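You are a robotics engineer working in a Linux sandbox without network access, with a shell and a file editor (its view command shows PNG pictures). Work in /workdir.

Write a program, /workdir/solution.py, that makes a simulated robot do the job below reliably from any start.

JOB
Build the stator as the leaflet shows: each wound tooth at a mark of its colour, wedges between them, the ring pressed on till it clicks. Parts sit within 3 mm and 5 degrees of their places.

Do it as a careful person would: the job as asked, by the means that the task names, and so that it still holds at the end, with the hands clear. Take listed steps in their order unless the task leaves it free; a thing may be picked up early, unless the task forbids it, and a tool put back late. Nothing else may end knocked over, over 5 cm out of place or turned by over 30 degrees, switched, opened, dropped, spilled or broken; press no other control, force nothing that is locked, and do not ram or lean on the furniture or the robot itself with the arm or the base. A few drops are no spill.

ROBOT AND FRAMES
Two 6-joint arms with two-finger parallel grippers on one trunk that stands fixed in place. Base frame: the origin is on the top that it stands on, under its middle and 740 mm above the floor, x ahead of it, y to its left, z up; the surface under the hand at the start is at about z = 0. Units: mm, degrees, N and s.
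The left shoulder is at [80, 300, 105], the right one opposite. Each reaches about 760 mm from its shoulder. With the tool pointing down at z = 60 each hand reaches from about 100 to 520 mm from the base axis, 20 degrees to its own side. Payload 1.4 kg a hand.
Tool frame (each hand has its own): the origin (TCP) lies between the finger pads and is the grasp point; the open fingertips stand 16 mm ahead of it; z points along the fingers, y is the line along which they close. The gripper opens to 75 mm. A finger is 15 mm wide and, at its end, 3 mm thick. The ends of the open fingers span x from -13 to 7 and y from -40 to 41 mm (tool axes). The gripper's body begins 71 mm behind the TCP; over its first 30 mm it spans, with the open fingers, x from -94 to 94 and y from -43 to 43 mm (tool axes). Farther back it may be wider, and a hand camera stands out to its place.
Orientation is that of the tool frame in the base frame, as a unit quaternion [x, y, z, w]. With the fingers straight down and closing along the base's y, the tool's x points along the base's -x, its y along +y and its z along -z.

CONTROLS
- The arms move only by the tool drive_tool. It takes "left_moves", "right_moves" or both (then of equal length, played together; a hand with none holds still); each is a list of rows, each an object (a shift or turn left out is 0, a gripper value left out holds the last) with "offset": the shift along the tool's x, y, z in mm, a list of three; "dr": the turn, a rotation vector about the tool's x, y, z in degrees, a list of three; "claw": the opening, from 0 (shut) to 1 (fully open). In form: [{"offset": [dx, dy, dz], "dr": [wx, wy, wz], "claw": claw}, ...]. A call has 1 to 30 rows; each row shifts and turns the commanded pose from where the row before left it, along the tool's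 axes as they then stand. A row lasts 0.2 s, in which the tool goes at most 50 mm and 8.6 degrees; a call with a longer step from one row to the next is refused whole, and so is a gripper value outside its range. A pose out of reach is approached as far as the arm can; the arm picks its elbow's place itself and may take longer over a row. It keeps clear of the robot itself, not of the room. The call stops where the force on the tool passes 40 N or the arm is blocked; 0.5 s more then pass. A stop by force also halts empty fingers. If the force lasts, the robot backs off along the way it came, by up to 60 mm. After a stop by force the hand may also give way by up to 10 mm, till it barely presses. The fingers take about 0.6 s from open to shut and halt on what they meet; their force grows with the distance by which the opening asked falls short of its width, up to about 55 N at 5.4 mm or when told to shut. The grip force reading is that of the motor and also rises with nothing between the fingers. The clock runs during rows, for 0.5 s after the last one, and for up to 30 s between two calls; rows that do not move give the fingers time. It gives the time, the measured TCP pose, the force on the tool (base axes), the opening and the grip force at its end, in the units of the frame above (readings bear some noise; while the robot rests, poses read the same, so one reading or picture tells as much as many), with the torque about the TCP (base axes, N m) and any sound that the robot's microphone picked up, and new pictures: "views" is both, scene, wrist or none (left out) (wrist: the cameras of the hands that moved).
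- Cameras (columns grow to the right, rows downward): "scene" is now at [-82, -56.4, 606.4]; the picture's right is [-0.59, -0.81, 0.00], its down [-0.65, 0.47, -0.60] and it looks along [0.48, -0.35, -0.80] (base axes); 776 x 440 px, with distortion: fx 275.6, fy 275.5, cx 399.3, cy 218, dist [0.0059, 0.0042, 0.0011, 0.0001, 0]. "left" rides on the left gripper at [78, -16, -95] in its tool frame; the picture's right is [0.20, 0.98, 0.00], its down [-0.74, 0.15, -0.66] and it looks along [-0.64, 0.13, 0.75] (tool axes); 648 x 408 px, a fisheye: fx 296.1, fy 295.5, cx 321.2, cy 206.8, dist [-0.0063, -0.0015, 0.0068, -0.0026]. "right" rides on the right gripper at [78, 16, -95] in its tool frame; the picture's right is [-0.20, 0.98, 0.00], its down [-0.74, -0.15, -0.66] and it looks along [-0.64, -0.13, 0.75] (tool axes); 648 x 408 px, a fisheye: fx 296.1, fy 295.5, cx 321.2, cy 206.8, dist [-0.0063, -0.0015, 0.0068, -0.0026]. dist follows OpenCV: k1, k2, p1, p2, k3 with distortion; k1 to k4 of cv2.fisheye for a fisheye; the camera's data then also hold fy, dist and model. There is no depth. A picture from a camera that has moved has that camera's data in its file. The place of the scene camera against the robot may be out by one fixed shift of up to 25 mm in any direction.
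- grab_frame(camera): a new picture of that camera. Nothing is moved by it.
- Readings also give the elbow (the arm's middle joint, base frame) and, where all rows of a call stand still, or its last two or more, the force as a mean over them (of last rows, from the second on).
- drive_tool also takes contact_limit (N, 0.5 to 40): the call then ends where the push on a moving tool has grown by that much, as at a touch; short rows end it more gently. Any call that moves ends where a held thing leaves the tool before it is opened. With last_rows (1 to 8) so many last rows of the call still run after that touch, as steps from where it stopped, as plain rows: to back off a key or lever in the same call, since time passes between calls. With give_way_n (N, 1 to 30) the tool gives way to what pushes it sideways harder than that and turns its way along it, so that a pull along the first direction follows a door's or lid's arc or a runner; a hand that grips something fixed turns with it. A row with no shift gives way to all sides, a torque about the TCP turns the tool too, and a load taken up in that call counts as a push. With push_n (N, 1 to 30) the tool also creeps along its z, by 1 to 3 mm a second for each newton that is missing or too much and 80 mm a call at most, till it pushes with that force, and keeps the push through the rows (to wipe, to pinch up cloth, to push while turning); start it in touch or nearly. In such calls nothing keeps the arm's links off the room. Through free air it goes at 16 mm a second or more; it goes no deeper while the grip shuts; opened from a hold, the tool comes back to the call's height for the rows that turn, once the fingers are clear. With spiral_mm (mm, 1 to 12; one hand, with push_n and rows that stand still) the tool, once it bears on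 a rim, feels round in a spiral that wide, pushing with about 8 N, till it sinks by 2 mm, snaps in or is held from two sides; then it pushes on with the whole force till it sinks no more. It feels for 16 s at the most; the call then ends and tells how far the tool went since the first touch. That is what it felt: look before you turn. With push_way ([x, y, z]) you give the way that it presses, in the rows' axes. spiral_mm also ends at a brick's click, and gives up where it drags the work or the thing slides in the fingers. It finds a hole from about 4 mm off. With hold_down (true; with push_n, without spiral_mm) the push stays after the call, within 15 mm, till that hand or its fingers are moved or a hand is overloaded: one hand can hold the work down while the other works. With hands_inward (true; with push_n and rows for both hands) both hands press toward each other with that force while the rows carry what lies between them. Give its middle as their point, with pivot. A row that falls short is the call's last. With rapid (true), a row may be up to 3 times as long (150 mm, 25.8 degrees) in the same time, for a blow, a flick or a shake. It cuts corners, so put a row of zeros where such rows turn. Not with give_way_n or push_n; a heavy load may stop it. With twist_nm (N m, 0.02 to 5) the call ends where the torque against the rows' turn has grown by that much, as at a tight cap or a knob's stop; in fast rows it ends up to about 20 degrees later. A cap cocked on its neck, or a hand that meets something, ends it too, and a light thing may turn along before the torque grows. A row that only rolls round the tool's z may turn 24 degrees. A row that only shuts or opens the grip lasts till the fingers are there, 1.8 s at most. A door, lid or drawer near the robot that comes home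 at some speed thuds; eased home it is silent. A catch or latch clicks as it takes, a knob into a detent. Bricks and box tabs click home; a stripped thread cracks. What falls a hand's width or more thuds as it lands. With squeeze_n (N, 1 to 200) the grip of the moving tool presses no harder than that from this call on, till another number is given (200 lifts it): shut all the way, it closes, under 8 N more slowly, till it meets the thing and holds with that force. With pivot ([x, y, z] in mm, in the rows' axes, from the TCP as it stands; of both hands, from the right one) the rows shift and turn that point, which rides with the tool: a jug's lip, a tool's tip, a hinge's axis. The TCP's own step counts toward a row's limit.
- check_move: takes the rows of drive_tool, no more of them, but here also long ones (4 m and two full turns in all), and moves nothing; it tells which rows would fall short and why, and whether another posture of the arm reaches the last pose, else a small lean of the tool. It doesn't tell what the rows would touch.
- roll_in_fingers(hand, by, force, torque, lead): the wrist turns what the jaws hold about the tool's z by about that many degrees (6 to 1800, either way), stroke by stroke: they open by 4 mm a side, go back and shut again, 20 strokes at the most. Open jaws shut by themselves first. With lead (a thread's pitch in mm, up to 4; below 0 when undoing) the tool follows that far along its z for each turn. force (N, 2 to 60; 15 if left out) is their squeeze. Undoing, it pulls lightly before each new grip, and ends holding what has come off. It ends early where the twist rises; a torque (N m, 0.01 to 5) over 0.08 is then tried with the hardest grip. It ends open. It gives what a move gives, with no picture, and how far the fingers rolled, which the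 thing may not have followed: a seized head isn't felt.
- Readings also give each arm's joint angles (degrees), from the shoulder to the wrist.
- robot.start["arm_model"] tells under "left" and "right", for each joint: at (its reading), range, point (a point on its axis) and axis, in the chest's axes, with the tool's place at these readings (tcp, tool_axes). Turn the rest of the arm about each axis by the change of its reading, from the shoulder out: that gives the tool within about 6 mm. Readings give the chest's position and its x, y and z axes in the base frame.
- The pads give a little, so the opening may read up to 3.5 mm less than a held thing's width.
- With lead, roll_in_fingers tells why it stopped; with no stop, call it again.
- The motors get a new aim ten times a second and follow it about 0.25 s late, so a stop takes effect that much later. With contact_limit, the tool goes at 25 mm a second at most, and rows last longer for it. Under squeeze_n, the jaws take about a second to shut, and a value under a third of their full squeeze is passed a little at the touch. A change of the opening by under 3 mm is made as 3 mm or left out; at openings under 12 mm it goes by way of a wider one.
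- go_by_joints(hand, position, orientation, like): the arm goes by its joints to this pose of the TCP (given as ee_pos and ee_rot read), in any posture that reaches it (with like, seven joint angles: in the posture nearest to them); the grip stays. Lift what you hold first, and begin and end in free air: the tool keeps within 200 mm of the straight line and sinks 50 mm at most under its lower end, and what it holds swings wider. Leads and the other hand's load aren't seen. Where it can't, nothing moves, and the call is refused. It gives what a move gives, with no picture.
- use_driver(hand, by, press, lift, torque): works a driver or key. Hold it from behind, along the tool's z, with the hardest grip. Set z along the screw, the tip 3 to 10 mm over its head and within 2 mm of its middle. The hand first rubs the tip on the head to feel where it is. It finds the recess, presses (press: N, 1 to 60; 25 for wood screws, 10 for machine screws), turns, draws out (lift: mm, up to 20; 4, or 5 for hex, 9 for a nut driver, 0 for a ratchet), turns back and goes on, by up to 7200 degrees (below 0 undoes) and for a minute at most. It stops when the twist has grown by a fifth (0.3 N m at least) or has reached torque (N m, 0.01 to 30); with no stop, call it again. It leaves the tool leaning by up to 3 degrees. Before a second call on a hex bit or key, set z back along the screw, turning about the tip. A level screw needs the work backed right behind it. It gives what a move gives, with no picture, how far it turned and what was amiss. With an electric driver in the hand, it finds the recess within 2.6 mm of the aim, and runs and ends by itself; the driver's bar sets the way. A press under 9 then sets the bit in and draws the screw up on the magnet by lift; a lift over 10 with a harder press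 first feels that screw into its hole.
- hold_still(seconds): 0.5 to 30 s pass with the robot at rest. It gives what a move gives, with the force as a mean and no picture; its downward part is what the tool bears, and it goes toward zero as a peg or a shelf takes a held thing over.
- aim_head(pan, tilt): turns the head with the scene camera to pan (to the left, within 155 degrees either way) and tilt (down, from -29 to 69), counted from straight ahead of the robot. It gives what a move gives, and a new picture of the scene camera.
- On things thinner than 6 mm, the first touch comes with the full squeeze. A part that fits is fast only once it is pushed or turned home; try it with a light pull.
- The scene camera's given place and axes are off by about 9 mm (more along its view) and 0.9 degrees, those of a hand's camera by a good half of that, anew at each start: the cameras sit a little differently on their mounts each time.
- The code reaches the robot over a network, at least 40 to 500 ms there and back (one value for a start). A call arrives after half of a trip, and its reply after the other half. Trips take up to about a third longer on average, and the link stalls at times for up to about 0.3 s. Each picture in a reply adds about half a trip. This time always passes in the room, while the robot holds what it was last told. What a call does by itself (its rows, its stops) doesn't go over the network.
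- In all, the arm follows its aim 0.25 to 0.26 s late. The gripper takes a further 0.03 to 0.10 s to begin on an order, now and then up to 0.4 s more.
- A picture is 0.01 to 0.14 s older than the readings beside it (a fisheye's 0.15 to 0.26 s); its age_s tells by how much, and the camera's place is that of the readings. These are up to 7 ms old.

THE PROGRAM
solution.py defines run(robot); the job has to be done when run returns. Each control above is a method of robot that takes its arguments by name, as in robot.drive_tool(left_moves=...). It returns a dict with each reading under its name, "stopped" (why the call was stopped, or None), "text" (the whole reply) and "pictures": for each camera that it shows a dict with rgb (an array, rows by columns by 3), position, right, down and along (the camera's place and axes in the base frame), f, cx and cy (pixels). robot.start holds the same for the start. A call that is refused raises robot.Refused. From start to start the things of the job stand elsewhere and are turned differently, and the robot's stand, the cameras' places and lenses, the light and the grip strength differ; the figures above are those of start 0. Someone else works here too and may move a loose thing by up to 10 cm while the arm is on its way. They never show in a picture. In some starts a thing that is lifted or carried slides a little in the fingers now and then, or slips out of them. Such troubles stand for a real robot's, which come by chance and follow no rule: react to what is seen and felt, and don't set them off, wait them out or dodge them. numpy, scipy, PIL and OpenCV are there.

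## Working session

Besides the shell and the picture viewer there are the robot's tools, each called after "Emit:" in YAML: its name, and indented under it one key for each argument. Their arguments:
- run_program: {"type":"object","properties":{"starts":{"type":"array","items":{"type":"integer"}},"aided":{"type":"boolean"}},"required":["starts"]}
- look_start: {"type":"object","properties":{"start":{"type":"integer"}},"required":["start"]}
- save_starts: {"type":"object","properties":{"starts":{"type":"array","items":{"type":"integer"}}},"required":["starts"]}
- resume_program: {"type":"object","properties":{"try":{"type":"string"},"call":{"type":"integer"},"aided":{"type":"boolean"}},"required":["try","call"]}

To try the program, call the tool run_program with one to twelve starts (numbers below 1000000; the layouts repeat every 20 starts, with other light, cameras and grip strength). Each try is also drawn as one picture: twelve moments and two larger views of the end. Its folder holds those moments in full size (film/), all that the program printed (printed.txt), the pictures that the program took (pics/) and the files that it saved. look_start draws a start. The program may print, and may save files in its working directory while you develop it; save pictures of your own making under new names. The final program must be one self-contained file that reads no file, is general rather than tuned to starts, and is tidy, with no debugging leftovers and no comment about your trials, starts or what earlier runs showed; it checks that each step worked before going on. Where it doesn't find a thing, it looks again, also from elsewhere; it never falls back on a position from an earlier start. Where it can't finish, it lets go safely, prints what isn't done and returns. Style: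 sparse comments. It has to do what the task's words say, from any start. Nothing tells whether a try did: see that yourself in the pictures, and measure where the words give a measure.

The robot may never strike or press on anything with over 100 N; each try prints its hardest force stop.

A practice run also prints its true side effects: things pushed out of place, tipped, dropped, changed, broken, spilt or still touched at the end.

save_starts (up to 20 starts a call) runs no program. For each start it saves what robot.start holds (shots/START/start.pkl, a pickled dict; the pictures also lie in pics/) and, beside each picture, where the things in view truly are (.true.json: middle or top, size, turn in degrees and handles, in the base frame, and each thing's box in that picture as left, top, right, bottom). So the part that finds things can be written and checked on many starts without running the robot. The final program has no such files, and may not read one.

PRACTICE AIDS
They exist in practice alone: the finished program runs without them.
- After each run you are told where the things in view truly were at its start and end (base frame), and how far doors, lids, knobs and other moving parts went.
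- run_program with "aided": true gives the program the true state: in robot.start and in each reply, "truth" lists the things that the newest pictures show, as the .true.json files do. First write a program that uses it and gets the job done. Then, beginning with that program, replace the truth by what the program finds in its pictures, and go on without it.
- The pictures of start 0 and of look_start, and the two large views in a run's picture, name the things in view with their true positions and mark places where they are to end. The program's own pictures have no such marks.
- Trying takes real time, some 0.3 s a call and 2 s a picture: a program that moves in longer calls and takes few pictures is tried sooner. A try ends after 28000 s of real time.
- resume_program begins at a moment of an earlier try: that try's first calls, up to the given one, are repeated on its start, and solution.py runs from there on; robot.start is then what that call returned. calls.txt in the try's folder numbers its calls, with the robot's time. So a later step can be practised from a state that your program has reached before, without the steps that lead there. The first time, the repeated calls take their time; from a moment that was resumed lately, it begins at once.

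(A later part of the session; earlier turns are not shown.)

```bash
cd /workdir; cat src/a_geom.py src/b_shapes.py
```

```text
"""Builds the stator: nine wound teeth, nine wedges between them, and the ring on top.

Units are mm, degrees and N. Poses are 4x4 matrices.
"""
import itertools

import cv2
import numpy as np
from scipy.optimize import linear_sum_assignment
from scipy.spatial import ConvexHull
from scipy.spatial.transform import Rotation


class Trouble(Exception):
    """A step did not work."""


# ---------------------------------------------------------------- poses

def shift(x=0.0, y=0.0, z=0.0):
    M = np.eye(4)
    M[:3, 3] = x, y, z
    return M


def turn(axis, angle):
    i, j = {'x': (1, 2), 'y': (2, 0), 'z': (0, 1)}[axis]
    M = np.eye(4)
    M[i, i] = M[j, j] = np.cos(np.radians(angle))
    M[j, i] = np.sin(np.radians(angle))
    M[i, j] = -M[j, i]
    return M


def inv(M):
    N = np.eye(4)
    N[:3, :3] = M[:3, :3].T
    N[:3, 3] = -M[:3, 3] @ M[:3, :3]
    return N


def to_vector(M):
    return np.r_[M[:3, 3], Rotation.from_matrix(M[:3, :3]).as_rotvec(degrees=True)]


def from_vector(v):
    M = shift(*v[:3])
    M[:3, :3] = Rotation.from_rotvec(v[3:], degrees=True).as_matrix()
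    return M


def apply(M, points):
    return np.asarray(points) @ M[:3, :3].T + M[:3, 3]


def unit(v):
    return v / (np.linalg.norm(v, axis=-1, keepdims=True) + 1e-12)


def bearing(v):
    return np.degrees(np.arctan2(v[1], v[0]))


def tilt(M):
    return np.degrees(np.arccos(np.clip(M[2, 2], -1, 1)))


def apart(A, B):
    return np.linalg.norm(A[:2, 3] - B[:2, 3])


# ---------------------------------------------------------------- kinematics
# Joints: yaw, shoulder, elbow, pitch, side, roll.

DOWN = turn('y', 180)
BASE = {'left': np.array([60.0, 300, 105]), 'right': np.array([60.0, -300, 105])}
LOWEST = np.array([-145, -85, 5, -85, -85, -116.0])
HIGHEST = np.array([145, 115, 170, 86.8, 85, 116.0])
WRIST_TO_TOOL = shift(-44.05, 0, -166.3) @ DOWN


def forward(hand, q):
    return (shift(*BASE[hand]) @ turn('z', q[0]) @ shift(20) @ turn('y', q[1]) @ shift(z=264)
            @ turn('y', q[2] - 90) @ shift(245, 0, 60) @ turn('y', q[3] - 90) @ shift(z=-74)
            @ turn('x', q[4]) @ turn('z', q[5]) @ WRIST_TO_TOOL)


def inverse(hand, M):
    W = M @ inv(WRIST_TO_TOOL)
    c = W[:3, 3] - BASE[hand]
    yaw = bearing(c)
    N = turn('z', -yaw) @ W
    pitch = np.arctan2(N[0, 2], N[2, 2])
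    r, z = np.hypot(c[0], c[1]) + 74 * np.sin(pitch) - 20, c[2] + 74 * np.cos(pitch)
    upper, fore, span = 264, np.hypot(245, 60), np.hypot(r, z)
    if not 20 < span < upper + fore - 3:
        return None
    shoulder = 90 - bearing((r, z)) - np.degrees(np.arccos((upper ** 2 + span ** 2 - fore ** 2) / (2 * upper * span)))
    elbow = 180 + bearing((245, 60)) - np.degrees(np.arccos((upper ** 2 + fore ** 2 - span ** 2) / (2 * upper * fore)))
    return np.array([yaw, shoulder, elbow, np.degrees(pitch) + 180 - shoulder - elbow,
                     -np.degrees(np.arcsin(np.clip(N[1, 2], -1, 1))), bearing((N[1, 1], N[1, 0]))])


# ---------------------------------------------------------------- shapes

NONE, RED, YELLOW, BLUE, CREAM, WOOD, COPPER, STEEL, MAT, DARK, HAND = range(11)
COLOURS = (RED, YELLOW, BLUE)


class Shape:
    """Convex solids, each of one material. The outlines of the key materials are sought in pictures."""

    def __init__(self, solids, keys=()):
        self.keys, self.first, planes, points, tangents = keys, [], [], [], []
        for corners, _ in solids:
            hull = ConvexHull(corners)
            self.first.append(len(planes))
            planes += list(np.unique(hull.equations.round(4), axis=0))
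            for i, neighbours in enumerate(hull.neighbors):
                for k, j in enumerate(neighbours):
                    if j > i and hull.equations[i, :3] @ hull.equations[j, :3] < 0.9995:
                        a, b = corners[np.delete(hull.simplices[i], k)]
                        n = int(np.linalg.norm(b - a) / 2 + 0.6)
                        points += [a + (b - a) * (t + 0.5) / n for t in range(n)]
                        tangents += [unit(b - a)] * n
        self.planes, self.points, self.tangents = np.float32(planes), np.array(points), np.array(tangents)
        self.materials = np.array([material for _, material in solids])
        self.corners = np.vstack([corners for corners, _ in solids])
        self.middle = (self.corners.min(0) + self.corners.max(0)) / 2
        self.radius = np.linalg.norm(self.corners - self.middle, axis=1).max()

    def distance(self, points):
        """Roughly how far the nearest of the points lies outside."""
        points = points[np.linalg.norm(points - self.middle, axis=1) < self.radius + 15]
        if not len(points):
            return 15
        return np.maximum.reduceat(points @ self.planes[:, :3].T + self.planes[:, 3], self.first, 1).min()


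def cast(rays, bodies):
    """Depth and material of what each ray from the origin meets first."""
    depth, material = np.full(len(rays), np.inf), np.full(len(rays), NONE)
    for shape, M in bodies:
        c = apply(M, shape.middle)
        i = np.flatnonzero(c @ c - np.maximum(rays @ c, 0) ** 2 < shape.radius ** 2)
        if not len(i):
            continue
        slope = np.float32(rays[i] @ M[:3, :3]) @ shape.planes[:, :3].T
        slope[slope == 0] = 1e-9
        t = -(shape.planes[:, :3] @ np.float32(inv(M)[:3, 3]) + shape.planes[:, 3]) / slope
        enter = np.maximum.reduceat(np.where(slope < 0, t, 0), shape.first, 1)
        enter[enter >= np.minimum.reduceat(np.where(slope > 0, t, np.inf), shape.first, 1)] = np.inf
        nearer = enter.min(1) < depth[i]
        depth[i[nearer]], material[i[nearer]] = enter.min(1)[nearer], shape.materials[enter.argmin(1)[nearer]]
    return depth, material


def box(*spans):
    return np.array(list(itertools.product(*spans)), float)


def taper(xs, halves, zs):
    return np.vstack([box([x], (-w, w), zs) for x, w in zip(xs, halves)])


def rounded(x, half, zs, ry, rz):
    arc = np.linspace(0, np.pi / 2, 4)
    return np.array([[x, side * (half + ry * (np.cos(t) - 1)), z + up * rz * (np.sin(t) - 1)]
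                     for side in (-1, 1) for z, up in zip(zs, (-1, 1)) for t in arc])


def arc(radius, angles, zs):
    return np.array([[radius * np.cos(a), radius * np.sin(a), z] for a in np.radians(angles) for z in zs])


def tooth_shape(colour):
    """Origin in the middle of the foot, the dovetail toward +x."""
    def flange(xs, half):
        return np.vstack([rounded(x, half, (0, 68), 3.8, 3.8) for x in xs])
    winding = np.vstack([rounded(-12.6, 12.7, (0.6, 67.4), 5.7, 9), rounded(7.5, 17.6, (0.6, 67.4), 10.6, 9)])
    steel = (13.4, 54.6)
    return Shape([(flange((-14.5, -12.6), 13.35), colour), (flange((7.5, 9.5), 18.2), colour),
                  (box((-12.6, 7.5), (-7, 7), (0, 68)), colour), (winding, COPPER),
                  (taper((-18.3, -14.5), (13.9, 8.1), steel), STEEL), (box((9.5, 10.9), (-6.8, 6.8), steel), STEEL),
                  (taper((10.9, 19.5), (3.8, 7), steel), STEEL)], (colour,))


def housing_shape():
    """Origin on the table, a red slot toward +x."""
    solids = [(arc(102.4, range(0, 360, 5), (0, 8.8)), STEEL)]
    for k in range(9):
        wall = np.vstack([arc(85.4, range(-20, 21, 5), (8.8, RIM)), box([69.4], (-25.3, 25.3), (8.8, RIM))])
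        for corners, material in ((wall, STEEL), (box((79, 85), (-7, 7), (RIM - 0.1, RIM + 0.1)), COLOURS[k % 3]),
                                  (box((88.1, 100.3), (-9, 9), (8.7, 8.9)), COLOURS[k % 3])):
            solids.append((apply(turn('z', 40 * k), corners), material))
    return Shape(solids, COLOURS)


def fingers_shape(opening, material=HAND):
    levels = [((-8.5, 3.6), (-0.07, 2.8), 16), ((-31.8, 3.5), (0.7, 7.7), -10.8), ((-63.1, 3.7), (3.07, 21.7), -45)]
    solids = []
    for side in (-1, 1):
        cuts = [box(xs, [side * (opening / 2 + y) for y in ys], [z]) for xs, ys, z in levels]
        solids += [(np.vstack(pair), material) for pair in zip(cuts, cuts[1:])]
    return Shape(solids, (material,))


RIM = 62.4
HOUSING = housing_shape()
# Origin in the middle of the foot, the thick edge toward +x.
WEDGE = Shape([(taper((-12.3, 12.3), (2, 5), (0, 77)), CREAM)], (CREAM,))
RACK = Shape([(box((-78, 78), (-58, 58), (0, 27.7)), WOOD)], (WOOD,))
POCKETS = [shift(52 * i, 40 * j, 6) for i in (-1, 0, 1) for j in (-1, 0, 1)]
RING = Shape([(np.vstack([arc(r, (a, a + 10), (0, 13.5)) for r in (73, 89.5)]), DARK) for a in range(0, 360, 10)],
             (DARK,))


class Kind:
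    """A sort of part.

    grips: (frame with y along the closing line and z toward the part's top, width, cost)
    rests: the ways it can rest on the table; twins: the turns that leave it the same
    nose: the point that enters its seat first; mouth: the height at which it does
    """

    def __init__(self, name, shape, grips, rests, twins=(), span=360, sight=0, nose=(0, 0, 0), mouth=RIM):
        self.name, self.shape, self.grips, self.rests, self.twins = name, shape, grips, rests, [np.eye(4), *twins]
        self.span, self.sight, self.nose, self.mouth = span, sight, np.array(nose, float), mouth


class Part:
    def __init__(self, kind, pose, pocket=None):
        self.kind, self.pose, self.pocket = kind, pose, pocket

    @property
    def middle(self):
        return apply(self.pose, self.kind.shape.middle)


def lying(shape, angle):
    M = turn('y', 90) @ turn('z', -angle) @ shift(*-shape.middle)
    return shift(z=-apply(M, shape.corners)[:, 2].min()) @ M


def tooth_kind(name, colour):
    shape = tooth_shape(colour)
    grips = [(shift(0.6, 0, 38) @ turn('z', 90), 38, 0), (shift(0, 0, 44), 32, 30)]
    rests = [np.eye(4)] + [lying(shape, angle) for angle in (99, 180, 42, 0)]
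    return Kind(name, shape, grips, rests, [shift(z=68) @ turn('x', 180)], sight=50, nose=(15, 0, 13.4))


TEETH = [tooth_kind('red tooth', RED), tooth_kind('yellow tooth', YELLOW), tooth_kind('blue tooth', BLUE)]
WEDGES = Kind('wedge', WEDGE, [(shift(0, 0, 60) @ turn('z', 90), 24.6, 0), (shift(0, 0, 60), 8, 3)],
              [lying(WEDGE, 97), lying(WEDGE, -97), lying(WEDGE, 0)], sight=6, mouth=76)
RINGS = Kind('ring', RING, [(shift(81.2, 0, 9) @ turn('z', 90), 16.5, 0)], [np.eye(4)],
             [turn('z', angle) for angle in range(30, 360, 30)], span=1)
```

```bash
cd /workdir; cat src/c_vision.py src/e_find.py
```

```text
# ---------------------------------------------------------------- pictures

def camera_pose(picture):
    M = shift(*picture['position'])
    u, _, v = np.linalg.svd(np.array([picture[axis] for axis in ('right', 'down', 'along')]).T)
    M[:3, :3] = u @ v
    return M


def ramp(x, width):
    return np.float32(np.clip(0.5 + x / width, 0, 1))


def sample(image, uv):
    uv = np.float32(uv)
    return cv2.remap(image, uv[..., 0].copy(), uv[..., 1].copy(), cv2.INTER_LINEAR)


class View:
    """A picture, its camera's pose, and for each material a map of where it shows."""

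    def __init__(self, picture, camera, blockers=()):
        self.lens, self.camera, self.blockers = picture, camera, list(blockers)
        self.rgb = np.float32(picture['rgb'])
        smooth = cv2.GaussianBlur(self.rgb, (0, 0), 0.7)
        log, value = np.log(smooth + 6), smooth.max(2)
        a, b = log[..., 0] - log[..., 1], log[..., 2] - log[..., 1]
        green = (a < -0.08) & (a > -0.45) & (b < -0.03) & (b > -0.45) & (value > 40)
        if green.sum() > 500:  # the mat tells the colour cast
            a, b = a - np.median(a[green]) - 0.18, b - np.median(b[green]) - 0.16
        lit = ramp(value - 22, 14)
        self.maps = {
            RED: ramp(a - 0.45, 0.25) * ramp(b + 0.08 + 0.3 * a, 0.2) * lit,
            YELLOW: ramp(-b - 0.62, 0.3) * ramp(0.05 - a - 0.3 * b, 0.2) * lit,
            BLUE: ramp(b - a - 0.4, 0.3) * ramp(b - 0.12, 0.15) * lit,
            COPPER: ramp(a - 0.3, 0.2) * ramp(-b - 0.08 - 0.3 * a, 0.2) * ramp(a + 0.3 * b - 0.05, 0.2),
            CREAM: (ramp(-b - 0.15, 0.1) * ramp(b + 0.62, 0.2) * ramp(a + 0.07, 0.08) * ramp(0.18 - a, 0.1)
                    * ramp(value - 55, 30)),
            WOOD: ramp(a - 0.18, 0.1) * ramp(0.6 - a, 0.2) * ramp(-b - 0.2, 0.1),
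            MAT: ramp(-a - 0.09, 0.1) * ramp(-b - 0.06, 0.1) * lit,
            STEEL: ramp(0.14 - np.hypot(a, b), 0.12)}
        self.maps[DARK] = self.maps[STEEL] * ramp(95 - value, 30)

    def project(self, points):
        """Pixels of points in the camera's frame."""
        k, (x, y, z) = self.lens['dist'], np.moveaxis(points, -1, 0)
        if self.lens['model'] == 'fisheye':
            r = np.hypot(x, y) + 1e-9
            t = np.arctan2(r, z)
            scale = t * np.polyval([*k[::-1], 1], t * t) / r
            u, v = x * scale, y * scale
        else:
            x, y = x / np.maximum(z, 1e-6), y / np.maximum(z, 1e-6)
            r2 = x * x + y * y
            scale = np.polyval([k[4], k[1], k[0], 1], r2)
            u = x * scale + 2 * k[2] * x * y + k[3] * (r2 + 2 * x * x)
            v = y * scale + 2 * k[3] * x * y + k[2] * (r2 + 2 * y * y)
        return np.stack([self.lens['f'] * u + self.lens['cx'], self.lens['fy'] * v + self.lens['cy']], -1)

    def pixels(self, points):
        return self.project(apply(inv(self.camera), points))

    def inside(self, uv, margin=4):
        height, width = self.rgb.shape[:2]
        u, v = uv[..., 0], uv[..., 1]
        ok = (u > margin) & (u < width - 1 - margin) & (v > margin) & (v < height - 1 - margin)
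        if self.lens['model'] == 'fisheye':
            ok &= np.hypot(u - self.lens['cx'], v - self.lens['cy']) < 315 - margin
        return ok

    def overhead(self, points, z, image):
        """An image as it looks from above, at the ground points, if all it shows lay at height z."""
        uv = self.pixels(np.dstack([points, np.full(points.shape[:2], z)]))
        return sample(image, np.where(self.inside(uv, 0)[..., None], uv, -9))

    def bodies(self, others):
        return [(shape, inv(self.camera) @ M) for shape, M in others] + self.blockers

    def outline(self, shape, M, others):
        """The shape's visible edge points that border a key material, with the materials on both sides."""
        M = inv(self.camera) @ M
        points, bodies = apply(M, shape.points), [(shape, M)] + self.bodies(others)
        distance, rays = np.linalg.norm(points, axis=1), unit(points)
        across = np.cross(rays, shape.tangents @ M[:3, :3].T)
        i = np.flatnonzero(self.inside(self.project(points)) & (np.linalg.norm(across, axis=1) > 0.25))
        across = unit(across)

        def beside(px):
            pairs = np.vstack([rays[i] + across[i] * side * px / self.lens['f'] for side in (-1, 1)])
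            return (x.reshape(2, -1) for x in cast(unit(pairs), bodies))

        depth, near = beside(0.15)
        key = np.isin(near, shape.keys) & (np.abs(depth - distance[i]) < 1)
        ok = (near[0] != near[1]) & key.any(0) & (depth.min(0) > distance[i] - 1) & (near != HAND).all(0)
        i, near, key = i[ok], near[:, ok], key[:, ok]
        _, far = beside(2)
        ok = ((far == near) | (~key & (far != near[::-1]) & (far != HAND))).all(0)
        i, near, first = i[ok], near[:, ok], key[0, ok]
        outward = across[i] * np.where(first, 1, -1)[:, None] @ M[:3, :3]
        return i, outward, np.where(first, near[0], near[1]), np.where(first, near[1], near[0])

    def edges(self, shape, M, others, reach):
        """For each outline point: the edge found within reach pixels, its normal and a weight."""
        i, outward, inner, outer = self.outline(shape, M, others)
        if not len(i):
            return np.zeros((0, 3)), np.zeros((0, 2)), np.zeros((0, 2)), np.zeros(0)
        points = shape.points[i]
        uv = self.pixels(apply(M, points))
        along = unit(self.pixels(apply(M, points + 0.1 * shape.tangents[i])) - uv)
        normal = along[:, ::-1] * [1, -1]
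        normal *= np.sign(((self.pixels(apply(M, points + 0.1 * outward)) - uv) * normal).sum(1))[:, None]
        steps = np.arange(-2 * reach - 7, 2 * reach + 8) / 2
        lines = uv[:, None] + steps[:, None] * normal[:, None]

        def profile(image, k):
            return sum(sample(image, lines[k] + side * along[k, None]) for side in (-1, 0, 1)) / 3

        def fall(materials):
            values = np.zeros(lines.shape[:2], np.float32)
            for material in set(materials) & set(self.maps):
                values[materials == material] = profile(self.maps[material], materials == material)
            return cv2.filter2D(values, -1, np.float32([[1, 1, 1, 0.5, 0, -0.5, -1, -1, -1]]) / 3.5)

        step, rows = fall(inner), np.arange(len(i))
        merit = step * (1 - 0.5 * fall(np.where(outer == NONE, MAT, outer))) * np.exp(-0.35 * (steps / reach) ** 2)
        j = merit[:, 7:-7].argmax(1) + 7
        weight = np.clip(2.5 * step[rows, j] - 0.4, 0, 1) * self.inside(lines[rows, j], 2)
        colours = profile(self.rgb, rows)[rows[:, None], j[:, None] + np.arange(-6, 7)]
        level = (colours * (colours[:, 1:4].mean(1) - colours[:, -4:-1].mean(1))[:, None]).sum(2)
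        slope = level[:, :-2] - level[:, 2:]
        k = slope[:, 1:-1].argmax(1) + 1
        a, b, c = slope[rows, k - 1], slope[rows, k], slope[rows, k + 1]
        found = steps[j] + (k - 5 + np.clip(0.5 * (a - c) / np.minimum(a - 2 * b + c, -1e-6), -0.5, 0.5)) / 2
        return points, uv + found[:, None] * normal, normal, weight


class Fit:
    """The pose that lays a shape's outline on the edges in one or more views.

    sights: pairs of view and shape; spread: how far the guess may be off, in the shape's axes.
    """

    def __init__(self, sights, guess, spread, others=(), reaches=(8, 5, 3, 2)):
        prior = np.diag(1 / np.square(spread, dtype=float))
        self.pose, self.score, self.count, self.information = guess, 0, 0, prior
        for reach in reaches:
            found = [(view, *view.edges(shape, self.pose, others, reach)) for view, shape in sights]
            weight = np.concatenate([edge[-1] for edge in found])
            if len(weight) < 8:
                return
            points = np.vstack([edge[1] for edge in found])
            for k in range(1, 5):
                error = self.errors(found, self.pose)
                pull = np.stack([self.errors(found, self.pose @ shift(*d / 100)) - error for d in np.eye(3)], 1) * 100
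                J, scale = np.c_[pull, np.radians(np.cross(points, pull))], max(0.5, 0.6 * reach / k)
                w = weight / (1 + (error / scale) ** 2) / max(1, scale) ** 2
                self.information = J.T @ (J * w[:, None]) + prior
                step = np.linalg.solve(self.information, J.T @ (w * error) + prior @ to_vector(inv(guess) @ self.pose))
                self.pose = self.pose @ from_vector(-step)
        self.count = (weight * (np.abs(self.errors(found, self.pose)) < 1)).sum()
        self.score = self.count / len(weight)

    @staticmethod
    def errors(found, M):
        return np.concatenate([((view.pixels(apply(M, points)) - uv) * normal).sum(1)
                               for view, points, uv, normal, _ in found])


# ---------------------------------------------------------------- finding things

CELL = 3.0
GROUND = np.dstack(np.meshgrid(np.arange(-150, 850, CELL), np.arange(-850, 850, CELL), indexing='ij'))


def match(view, shape, guesses, radius, others=()):
    """Slides each guess over the table to where the shape explains the picture best. Best first."""
    to_camera = inv(view.camera)
    centre = apply(to_camera @ guesses[0], shape.middle)
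    distance, right = np.linalg.norm(centre), unit(np.cross([0, 1, 0], centre))
    step = max(shape.radius / 26, 0.7 * distance / view.lens['f'])
    n, slack = int(1.1 * shape.radius / step) + 2, int(radius / step)
    grid = np.arange(-n - slack, n + slack + 1)[:, None] * step
    rays = unit(centre + (grid * right)[None] + (grid * np.cross(unit(centre), right))[:, None])
    uv = view.project(rays)
    seen = view.inside(uv, 0) & (cast(rays.reshape(-1, 3), view.bodies(others))[0] > distance).reshape(uv.shape[:2])
    maps = {material: sample(image, uv) for material, image in view.maps.items()}
    maps[STEEL] = 0.4 - sum(maps[material] for material in (*COLOURS, COPPER))
    evidence = {m: np.float32(seen * (maps[m] - 0.6 * maps[MAT] - 0.2)) for m in set(shape.materials)}
    window = rays[slack:slack + 2 * n + 1, slack:slack + 2 * n + 1].reshape(-1, 3)
    results = []
    for guess in guesses:
        labels = cast(window, [(shape, to_camera @ guess)])[1].reshape(2 * n + 1, -1)
        score = sum(cv2.matchTemplate(evidence[m], np.float32(labels == m), cv2.TM_CCORR) for m in evidence)
        i, j = np.unravel_index(score.argmax(), score.shape)
        ray, middle = view.camera[:3, :3] @ rays[i + n, j + n], apply(guess, shape.middle)
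        spot = view.camera[:3, 3] + ray * (middle[2] - view.camera[2, 3]) / ray[2]
        results.append((score[i, j], score[i, j] / (labels != NONE).sum(), shift(*spot - middle) @ guess))
    return [result[1:] for result in sorted(results, key=lambda result: -result[0])]


def turned(spot, rest, step, span):
    return [shift(*spot[:2]) @ turn('z', yaw) @ rest for yaw in range(0, span, step)]


def peaks(image, least, gap):
    image = image.copy()
    while image.max() > least:
        spot = GROUND[np.unravel_index(image.argmax(), image.shape)]
        yield spot
        image[np.linalg.norm(GROUND - spot, axis=2) < gap] = 0


def blur(image, size):
    return cv2.GaussianBlur(image, (0, 0), size / CELL)


def find_housing(view, others=()):
    """By the pattern of its coloured marks."""
    layers = []
    for radius, z in ((82, RIM), (94, 8.8)):
        maps = [cv2.dilate(view.overhead(GROUND, z, view.maps[colour]), np.ones((3, 3))) for colour in COLOURS]
        layers.append((radius, [np.pad(2 * blur(m, 3) - blur(m, 14) * 2, 40) for m in maps]))
    best = -np.inf, None
    for yaw in range(0, 120, 3):
        score = np.zeros(GROUND.shape[:2], np.float32)
        for (radius, maps), k in itertools.product(layers, range(9)):
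            i, j = np.round(40 + arc(radius / CELL, [yaw + 40 * k], [0])[0, :2]).astype(int)
            score += maps[k % 3][i:i + score.shape[0], j:j + score.shape[1]]
        if score.max() > best[0]:
            best = score.max(), shift(*GROUND[np.unravel_index(score.argmax(), score.shape)]) @ turn('z', yaw)
    return Fit([(view, HOUSING)], best[1], (20, 20, 20, 3, 3, 5), others, (10, 6, 4, 3, 2))


def find_mat(view):
    """The part of the ground that the mat covers, as a mask."""
    seen = cv2.morphologyEx(np.uint8(view.overhead(GROUND, 0, view.maps[MAT]) > 0.5), cv2.MORPH_OPEN, np.ones((7, 7)))
    _, labels, sizes, _ = cv2.connectedComponentsWithStats(seen)
    largest = np.uint8(labels == 1 + sizes[1:, cv2.CC_STAT_AREA].argmax())
    return cv2.fillConvexPoly(np.zeros(seen.shape, np.uint8), cv2.convexHull(cv2.findNonZero(largest)), 1) > 0


def locate(view, kind, spot, radius, others, rests=None):
    """The likeliest pose of a loose part near a spot, and how well it explains the picture."""
    sharp = view.lens['model'] == 'fisheye'
    best = -1, None
    for rest in kind.rests if rests is None else rests:
        guesses = match(view, kind.shape, turned(spot, rest, 15, kind.span), radius, others)
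        if guesses[0][0] < best[0] - 0.1 or guesses[0][0] < 0.08:
            continue
        opposite = [g for g in guesses if g[1][:3, 0] @ guesses[0][1][:3, 0] < 0]
        for _, guess in guesses[:1] + opposite[:1]:
            level = np.abs(guess[2, :3])
            spread = np.r_[np.where(level > 0.8, 4, 10), np.where(level > 0.8, 12, 2)]
            fit = Fit([(view, kind.shape)], guess, spread * (1 if sharp else 0.5), others, (8, 5, 3, 2) if sharp else (3, 2))
            worth = match(view, kind.shape, [fit.pose], 0, others)[0][0] * (0.6 + 0.5 * fit.score)
            if worth > best[0]:
                best = worth, fit.pose
        if best[0] > 0.33:
            break
    return best


def find_loose(view, kinds, region, others):
    """Loose teeth or wedges in a region of the ground."""
    found = []
    for kind in kinds:
        image = blur(view.overhead(GROUND, kind.sight, view.maps[kind.shape.keys[0]]), 10) * region
        for spot in itertools.islice(peaks(image, 0.08, 45), 7):
            found.append((*locate(view, kind, spot, 30, others), kind))
    parts = []
    for worth, M, kind in sorted(found, key=lambda each: -each[0]):
        if worth > 0.16:
            part = Part(kind, M)
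            if all(np.linalg.norm(part.middle - other.middle) > 28 for other in parts):
                parts.append(part)
                part.worth = worth
    return parts


def rack_shape(pockets):
    return Shape([(RACK.corners, WOOD)] + [(apply(pocket, WEDGE.corners), CREAM) for pocket in pockets], (WOOD, CREAM))


def find_rack(view, pockets, region, others):
    kind = Kind('rack', rack_shape(pockets), [], [np.eye(4)])
    wood = blur(view.overhead(GROUND, 25, view.maps[WOOD]) * region, 30) * (blur(np.float32(region), 40) > 0.7)
    spots = itertools.islice(peaks(wood, 0.15, 120), 3)
    worth, M = max([locate(view, kind, spot, 40, others) for spot in spots] + [(0, None)], key=lambda each: each[0])
    return M if worth > 0.2 else None


def find_ring(view, region, others):
    distance = np.hypot(*np.meshgrid(*[np.arange(-36, 37) * CELL] * 2))

    def share(material, inner, outer):
        kernel = np.float32((distance > inner) & (distance < outer))
        return cv2.filter2D(view.overhead(GROUND, 10, view.maps[material]), -1, kernel / kernel.sum())

    for spot in itertools.islice(peaks(share(DARK, 75, 88) * share(MAT, 40, 66) * region, 0.15, 100), 2):
        worth, M = locate(view, RINGS, spot, 20, others)
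        if worth > 0.25:
            return Part(RINGS, M)
    return None
```

```bash
cd /workdir; cat src/d_arm.py src/f_plan.py
```

```text
# ---------------------------------------------------------------- arms

PLAY = np.array([0.27, 0.68, 0.5, 0.42, 0.42, 0.38])  # how far friction makes each joint trail its command
PARKED = np.array([0, -25, 60, 85, 0, 0.0])
CLEAR = 97  # nothing on the table stands higher


def tool_pose(reply, hand):
    M = shift(*reply[hand + '_ee_pos'])
    M[:3, :3] = Rotation.from_quat(reply[hand + '_ee_rot']).as_matrix()
    return M


def still(count):
    return [{'offset': [0, 0, 0]} for _ in range(count)]


def hand_points(opening):
    """Points on the fingers and the gripper's body, in the tool frame."""
    points = []
    for z in (16, 11, 5, -2, -11, -19, -27, -36, -45, -58):
        back, inner, outer = (np.interp(-z, (-16, 10.8, 45, 71), values)
                              for values in ((-8.5, -31.8, -63.1, -87), (0, 0.7, 3.1, 5), (2.8, 7.7, 21.7, 24)))
        ys = [side * (opening / 2 + y) for side in (-1, 1) for y in (inner, outer)]
        points.append(box(np.linspace(back, 3.6, 5), ys, [z]))
    return np.vstack(points + [box(np.linspace(-94, 94, 11), np.linspace(-43, 43, 5), (-71, -101))])


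class Arm:
    """Moves one hand in true coordinates: the joints' readings plus their estimated offsets."""

    def __init__(self, robot, hand):
        self.robot, self.hand, self.base = robot, hand, BASE[hand]
        self.offsets, self.lag = np.zeros(6), np.zeros(6)
        self.mount = inv(tool_pose(robot.start, hand)) @ camera_pose(robot.start['pictures'][hand])
        self.read(robot.start)
        self.home, self.parked = self.q[0], False
        self.held = self.hold = None  # the part in the fingers, and its pose in the tool frame

    def read(self, reply):
        self.reply, self.q = reply, inverse(self.hand, tool_pose(reply, self.hand))
        self.width = reply[self.hand + '_width']

    @property
    def pose(self):
        return self.pose_at(self.q)

    def pose_at(self, q):
        return forward(self.hand, q + self.offsets)

    def solve(self, M):
        """The joint readings that put the tool at M, or None."""
        q = inverse(self.hand, M)
        if q is not None and (LOWEST < q - self.offsets).all() and (q - self.offsets < HIGHEST).all():
            return q - self.offsets
        return None

    def leaning(self, M, most=45, pivot=None):
        """M, leant outward about the pivot as little as brings it in reach, or None."""
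        if self.solve(M) is not None:
            return M
        frame = shift(*(M[:3, 3] if pivot is None else pivot))
        frame = frame @ turn('z', bearing((M @ inv(WRIST_TO_TOOL))[:3, 3] - self.base))

        def leant(angle):
            return frame @ turn('y', -angle) @ inv(frame) @ M

        for angle in (*range(4, most, 4), most):
            if self.solve(leant(angle)) is not None:
                for step in (2, 1, 0.5, 0.25):
                    if angle > step and self.solve(leant(angle - step)) is not None:
                        angle -= step
                return leant(angle)
        return None

    def joints(self, M, pivot=None):
        M = self.leaning(M, pivot=pivot)
        if M is None:
            raise Trouble('a pose is out of reach')
        return self.solve(M)

    def lowest(self, M):
        """The lowest point of the fingers and what they hold, with the tool at M."""
        points = apply(M, hand_points(self.width))
        if self.held:
            points = np.vstack([points, apply(M @ self.hold, self.held.kind.shape.corners)])
        return points[points[:, 2].argmin()]

    def line(self, start, end, pivot=None):
        """Joint readings along a straight line; pivot is in the tool frame."""
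        change = to_vector(inv(start) @ end)
        n = int(np.linalg.norm(change[:3]) / 20) + 1
        poses = [start @ from_vector(change * (k + 1) / n) for k in range(n)]
        return [self.joints(M, None if pivot is None else apply(M, pivot)) for M in poses]

    def climb(self, M):
        """The way up from M to where the hand clears everything, and away from the arm's own base."""
        low = self.lowest(M)
        path = self.line(M, shift(z=CLEAR - low[2]) @ M, apply(inv(M), low)) if low[2] < CLEAR - 8 else []
        top = self.pose_at(path[-1]) if path else M
        out = (top[:3, 3] - self.base) * [1, 1, 0]
        if np.linalg.norm(out) < 190:
            path.append(self.joints(shift(*unit(out) * 210 - out) @ top))
        return path

    def route(self, M):
        """Up, across and down to M."""
        down = [*self.climb(M)[::-1], self.joints(M)]
        if self.parked:
            return [np.r_[down[0][0], PARKED[1:]], *down]
        up = [self.q, *self.climb(self.pose)]
        if abs(up[-1][0] - down[0][0]) > 30:  # an arc would swing wide
            middle = self.pose_at((up[-1] + down[0]) / 2)
            out = (self.pose_at(up[-1])[:2, 3] + self.pose_at(down[0])[:2, 3]) / 2 - self.base[:2]
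            middle[:2, 3] = self.base[:2] + unit(out) * max(np.linalg.norm(out), 240)
            if self.leaning(middle) is not None:
                up.append(self.joints(middle))
        return up[1:] + down

    def rows(self, path, speed=45, swing=8.3):
        """Rows along a path of joint readings, each led by the play of the joints that move."""
        rows, q, lag, way = [], self.q, self.lag, np.zeros(6)
        for goal in path:
            moving = np.abs(goal - q) > 0.03
            start, way = q + lag, np.where(moving, np.sign(goal - q), way)
            q, lag = goal, np.where(moving, PLAY * way, lag)
            for n in itertools.count(1):
                poses = [forward(self.hand, start + (q + lag - start) * k / n) for k in range(n + 1)]
                steps = np.array([to_vector(inv(A) @ B) for A, B in zip(poses, poses[1:])])
                if (np.linalg.norm(steps.reshape(n, 2, 3), axis=2) < [speed, swing]).all():
                    break
            rows += [{'offset': step[:3].tolist(), 'dr': step[3:].tolist()} for step in steps]
        return rows, q + lag, way

    def possible(self, path):
        """Whether the robot's own body leaves the path free."""
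        reply = self.robot.check_move(**{self.hand + '_moves': self.rows(path, 150, 30)[0][:30]})
        return 'fall short' not in reply['text']

    def drive(self, rows, **options):
        self.read(self.robot.drive_tool(**{self.hand + '_moves': rows}, **options))
        return not self.reply['stopped'] and 'out of reach' not in self.reply['text']

    def move(self, path, opening=None, speed=45, **options):
        rows, aim, way = self.rows(path, speed)
        if opening is not None:
            rows[0]['claw'] = opening / 75
        before, self.parked = path[-2] if len(path) > 1 else self.q, False
        done = all(self.drive(rows[k:k + 30], **options) for k in range(0, len(rows), 30))
        followed = way * (self.q - before) > 0.05
        self.lag = np.where(followed, PLAY * way, np.clip(aim - self.q, -PLAY, PLAY)) if done else np.zeros(6)
        return done

    def travel(self, M, opening=None):
        for _ in range(2):
            if self.move(self.route(M), opening):
                return
        raise Trouble('the way is blocked')

    def slide(self, M, speed=25, pivot=None, **options):
        return self.move(self.line(self.pose, M, pivot), speed=speed, **options)

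    def settle(self, M, point=(0, 0, 0), within=1.0, height=3.0):
        """Works against the joints' friction until a point of the tool is where it would be at M."""
        for _ in range(6):
            miss = apply(M, point) - apply(self.pose, point)
            twist = np.linalg.norm(to_vector(inv(self.pose) @ M)[3:])
            if np.hypot(*miss[:2]) > 3 or abs(miss[2]) > height or twist > 1.2:
                q = self.joints(M, apply(M, point))
                self.move([np.where(np.abs(q - self.q) > 0.15, q, self.q)])
            elif np.hypot(*miss[:2]) > within:  # yaw and elbow stick least
                axes = np.eye(6)[[0, 2]]
                J = np.array([apply(self.pose_at(self.q + axis), point) - apply(self.pose, point) for axis in axes])
                self.move([self.q + 0.8 * np.linalg.solve(J[:, :2].T, miss[:2]) @ axes])
            else:
                return

    def rise(self):
        path = self.climb(self.pose)
        if path:
            self.move(path)

    def park(self, yaw=0):
        if not self.parked or abs(self.q[0] - self.home - yaw) > 5:
            self.rise()
            self.move([np.r_[self.q[0], PARKED[1:]], np.r_[self.home + yaw, PARKED[1:]]])
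            self.parked = True

    def grip(self, opening, **options):
        self.drive([{'offset': [0, 0, 0], 'claw': min(1.0, opening / 75)}], **options)

    def look(self):
        picture = self.robot.grab_frame(camera=self.hand)['pictures'][self.hand]
        return View(picture, self.pose @ self.mount, [(fingers_shape(self.width), inv(self.mount))])

    def learn_mount(self):
        """Finds the fingers in the hand's own pictures."""
        sights = []
        for opening in (15, 41, 75):
            self.grip(opening)
            picture = self.robot.grab_frame(camera=self.hand)['pictures'][self.hand]
            sights.append((View(picture, np.eye(4)), fingers_shape(self.width, DARK)))
        fit = Fit(sights, inv(self.mount), (5, 5, 5, 0.4, 0.4, 0.4), reaches=(16, 12, 8, 5, 3, 2))
        if fit.score > 0.3:
            self.mount = inv(fit.pose)
        return fit.score > 0.3


class Frame:
    """A running estimate of both arms' joint offsets and of the housing's place."""

    def __init__(self, arms, housing):
        self.arms = arms
        self.state = np.r_[np.zeros(12), housing[:2, 3], bearing(housing[:, 0])]
        self.covariance = np.diag(np.square([1.5] * 12 + [15, 15, 1.5]))

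    def housing(self, state=None):
        x, y, yaw = (self.state if state is None else state)[12:]
        return shift(x, y) @ turn('z', yaw)

    def learn(self, arm, view, fit):
        seen, first = arm.mount @ inv(view.camera) @ fit.pose, 6 * self.arms.index(arm)

        def error(state):
            return to_vector(inv(self.housing(state)) @ forward(arm.hand, arm.q + state[first:first + 6]) @ seen)

        miss = error(self.state)
        J = np.stack([error(self.state + d / 100) - miss for d in np.eye(15)], 1) * 100
        noise = 9 * np.linalg.inv(fit.information) + np.diag(np.square([1.5] * 3 + [0.3] * 3))
        gain = self.covariance @ J.T @ np.linalg.inv(J @ self.covariance @ J.T + noise)
        self.state = self.state - gain @ miss
        self.covariance = self.covariance - gain @ J @ self.covariance
        for k, each in enumerate(self.arms):
            each.offsets = self.state[6 * k:6 * k + 6]


# ---------------------------------------------------------------- planning

PAD = shift(3, 0, -10)  # from the middle of the pads to the TCP
POLE = np.array([-10.0, 0])


class Seat:
    """A place in the housing's frame."""

    def __init__(self, kind, pose):
        self.kind, self.pose, self.filled = kind, pose, False


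class Pick:
    """One way to take a part; hold is the part's pose in the tool frame once the fingers have squared it."""

    def __init__(self, cost, arm, tool, hold, opening, width):
        self.cost, self.arm, self.tool, self.hold, self.opening, self.width = cost, arm, tool, hold, opening, width


def room(points, obstacles):
    return min([15] + [shape.distance(apply(inv(M), points)) for shape, M in obstacles])


def crowding(arm, M):
    """How far the gripper reaches into the space round the arm's base or the camera's pole."""
    points = apply(M, hand_points(50))[:, :2]
    return max(0, 62 - np.linalg.norm(points - arm.base[:2], axis=1).min(), 25 - np.linalg.norm(points - POLE, axis=1).min())


def strain(q):
    return max(0, abs(q[5]) - 104) / 2


def picks(arms, part, obstacles, plain=False):
    """Ways to take a part, cheapest first."""
    upright = abs(part.pose[2, 2]) > 0.9
    swings = (0,) if plain else (0, 10, -10, 20, -20, 30, -30) if upright else (50, -50, 56, -56, 62, -62, 90, -90)
    skews = (0, 5, -5) if plain else (0, 5, -5, 10, -10, 15, -15, 20, -20)
    near = [(shape, M) for shape, M in obstacles if apart(M, part.pose) < shape.radius + part.kind.shape.radius + 170]
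    found = []
    for twin, (frame, width, cost), flip, swing in itertools.product(part.kind.twins, part.kind.grips, (0, 180), swings):
        pads = part.pose @ twin @ frame @ turn('z', flip) @ turn('y', swing) @ DOWN
        if pads[2, 2] > -0.7:
            continue
        points = hand_points(width + 15)
        pads = shift(z=max(0, 1.5 - apply(pads @ PAD, points[:40])[:, 2].min())) @ pads
        for arm in arms:
            for skew in skews:
                tool = pads @ turn('x', skew) @ PAD
                q = arm.solve(tool)
                if q is None or crowding(arm, tool) > 8 or apply(tool, points[-110:])[:, 2].min() < 8:
                    continue
                gap = min(room(apply(tool @ shift(z=-back), points), near) for back in (0, 20, 40))
                if gap > -5:
                    total = (cost + (abs(swing) / 5 if upright else 0) + abs(skew) / 3 + skew ** 2 / 25 + strain(q)
                             + max(0, 5 - gap) ** 2 / 3 + crowding(arm, tool))
                    found.append(Pick(total, arm, tool, inv(pads @ PAD) @ part.pose, width + 15, width))
                    if gap > 5 and crowding(arm, tool @ shift(z=-30)) == 0:
                        break
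    return sorted(found, key=lambda pick: pick.cost)


def placing(arm, kind, hold, place):
    """The cheapest way to bring a held part into a place in the housing: its cost and the hold to go by."""
    best = np.inf, None
    for twin in kind.twins:
        goal = shift(z=kind.mouth - apply(place, kind.nose)[2]) @ place
        tool = goal @ inv(hold @ twin)
        leant = arm.leaning(tool, 14, apply(goal, kind.nose)) if tool[2, 2] < -0.5 else None
        if leant is not None:
            lean = tilt(leant @ inv(tool))
            cost = lean / 2 + max(0, lean - 4) ** 2 / 1.5 + strain(arm.solve(leant)) + crowding(arm, leant)
            if cost < best[0]:
                best = cost, hold @ twin
    return best
```

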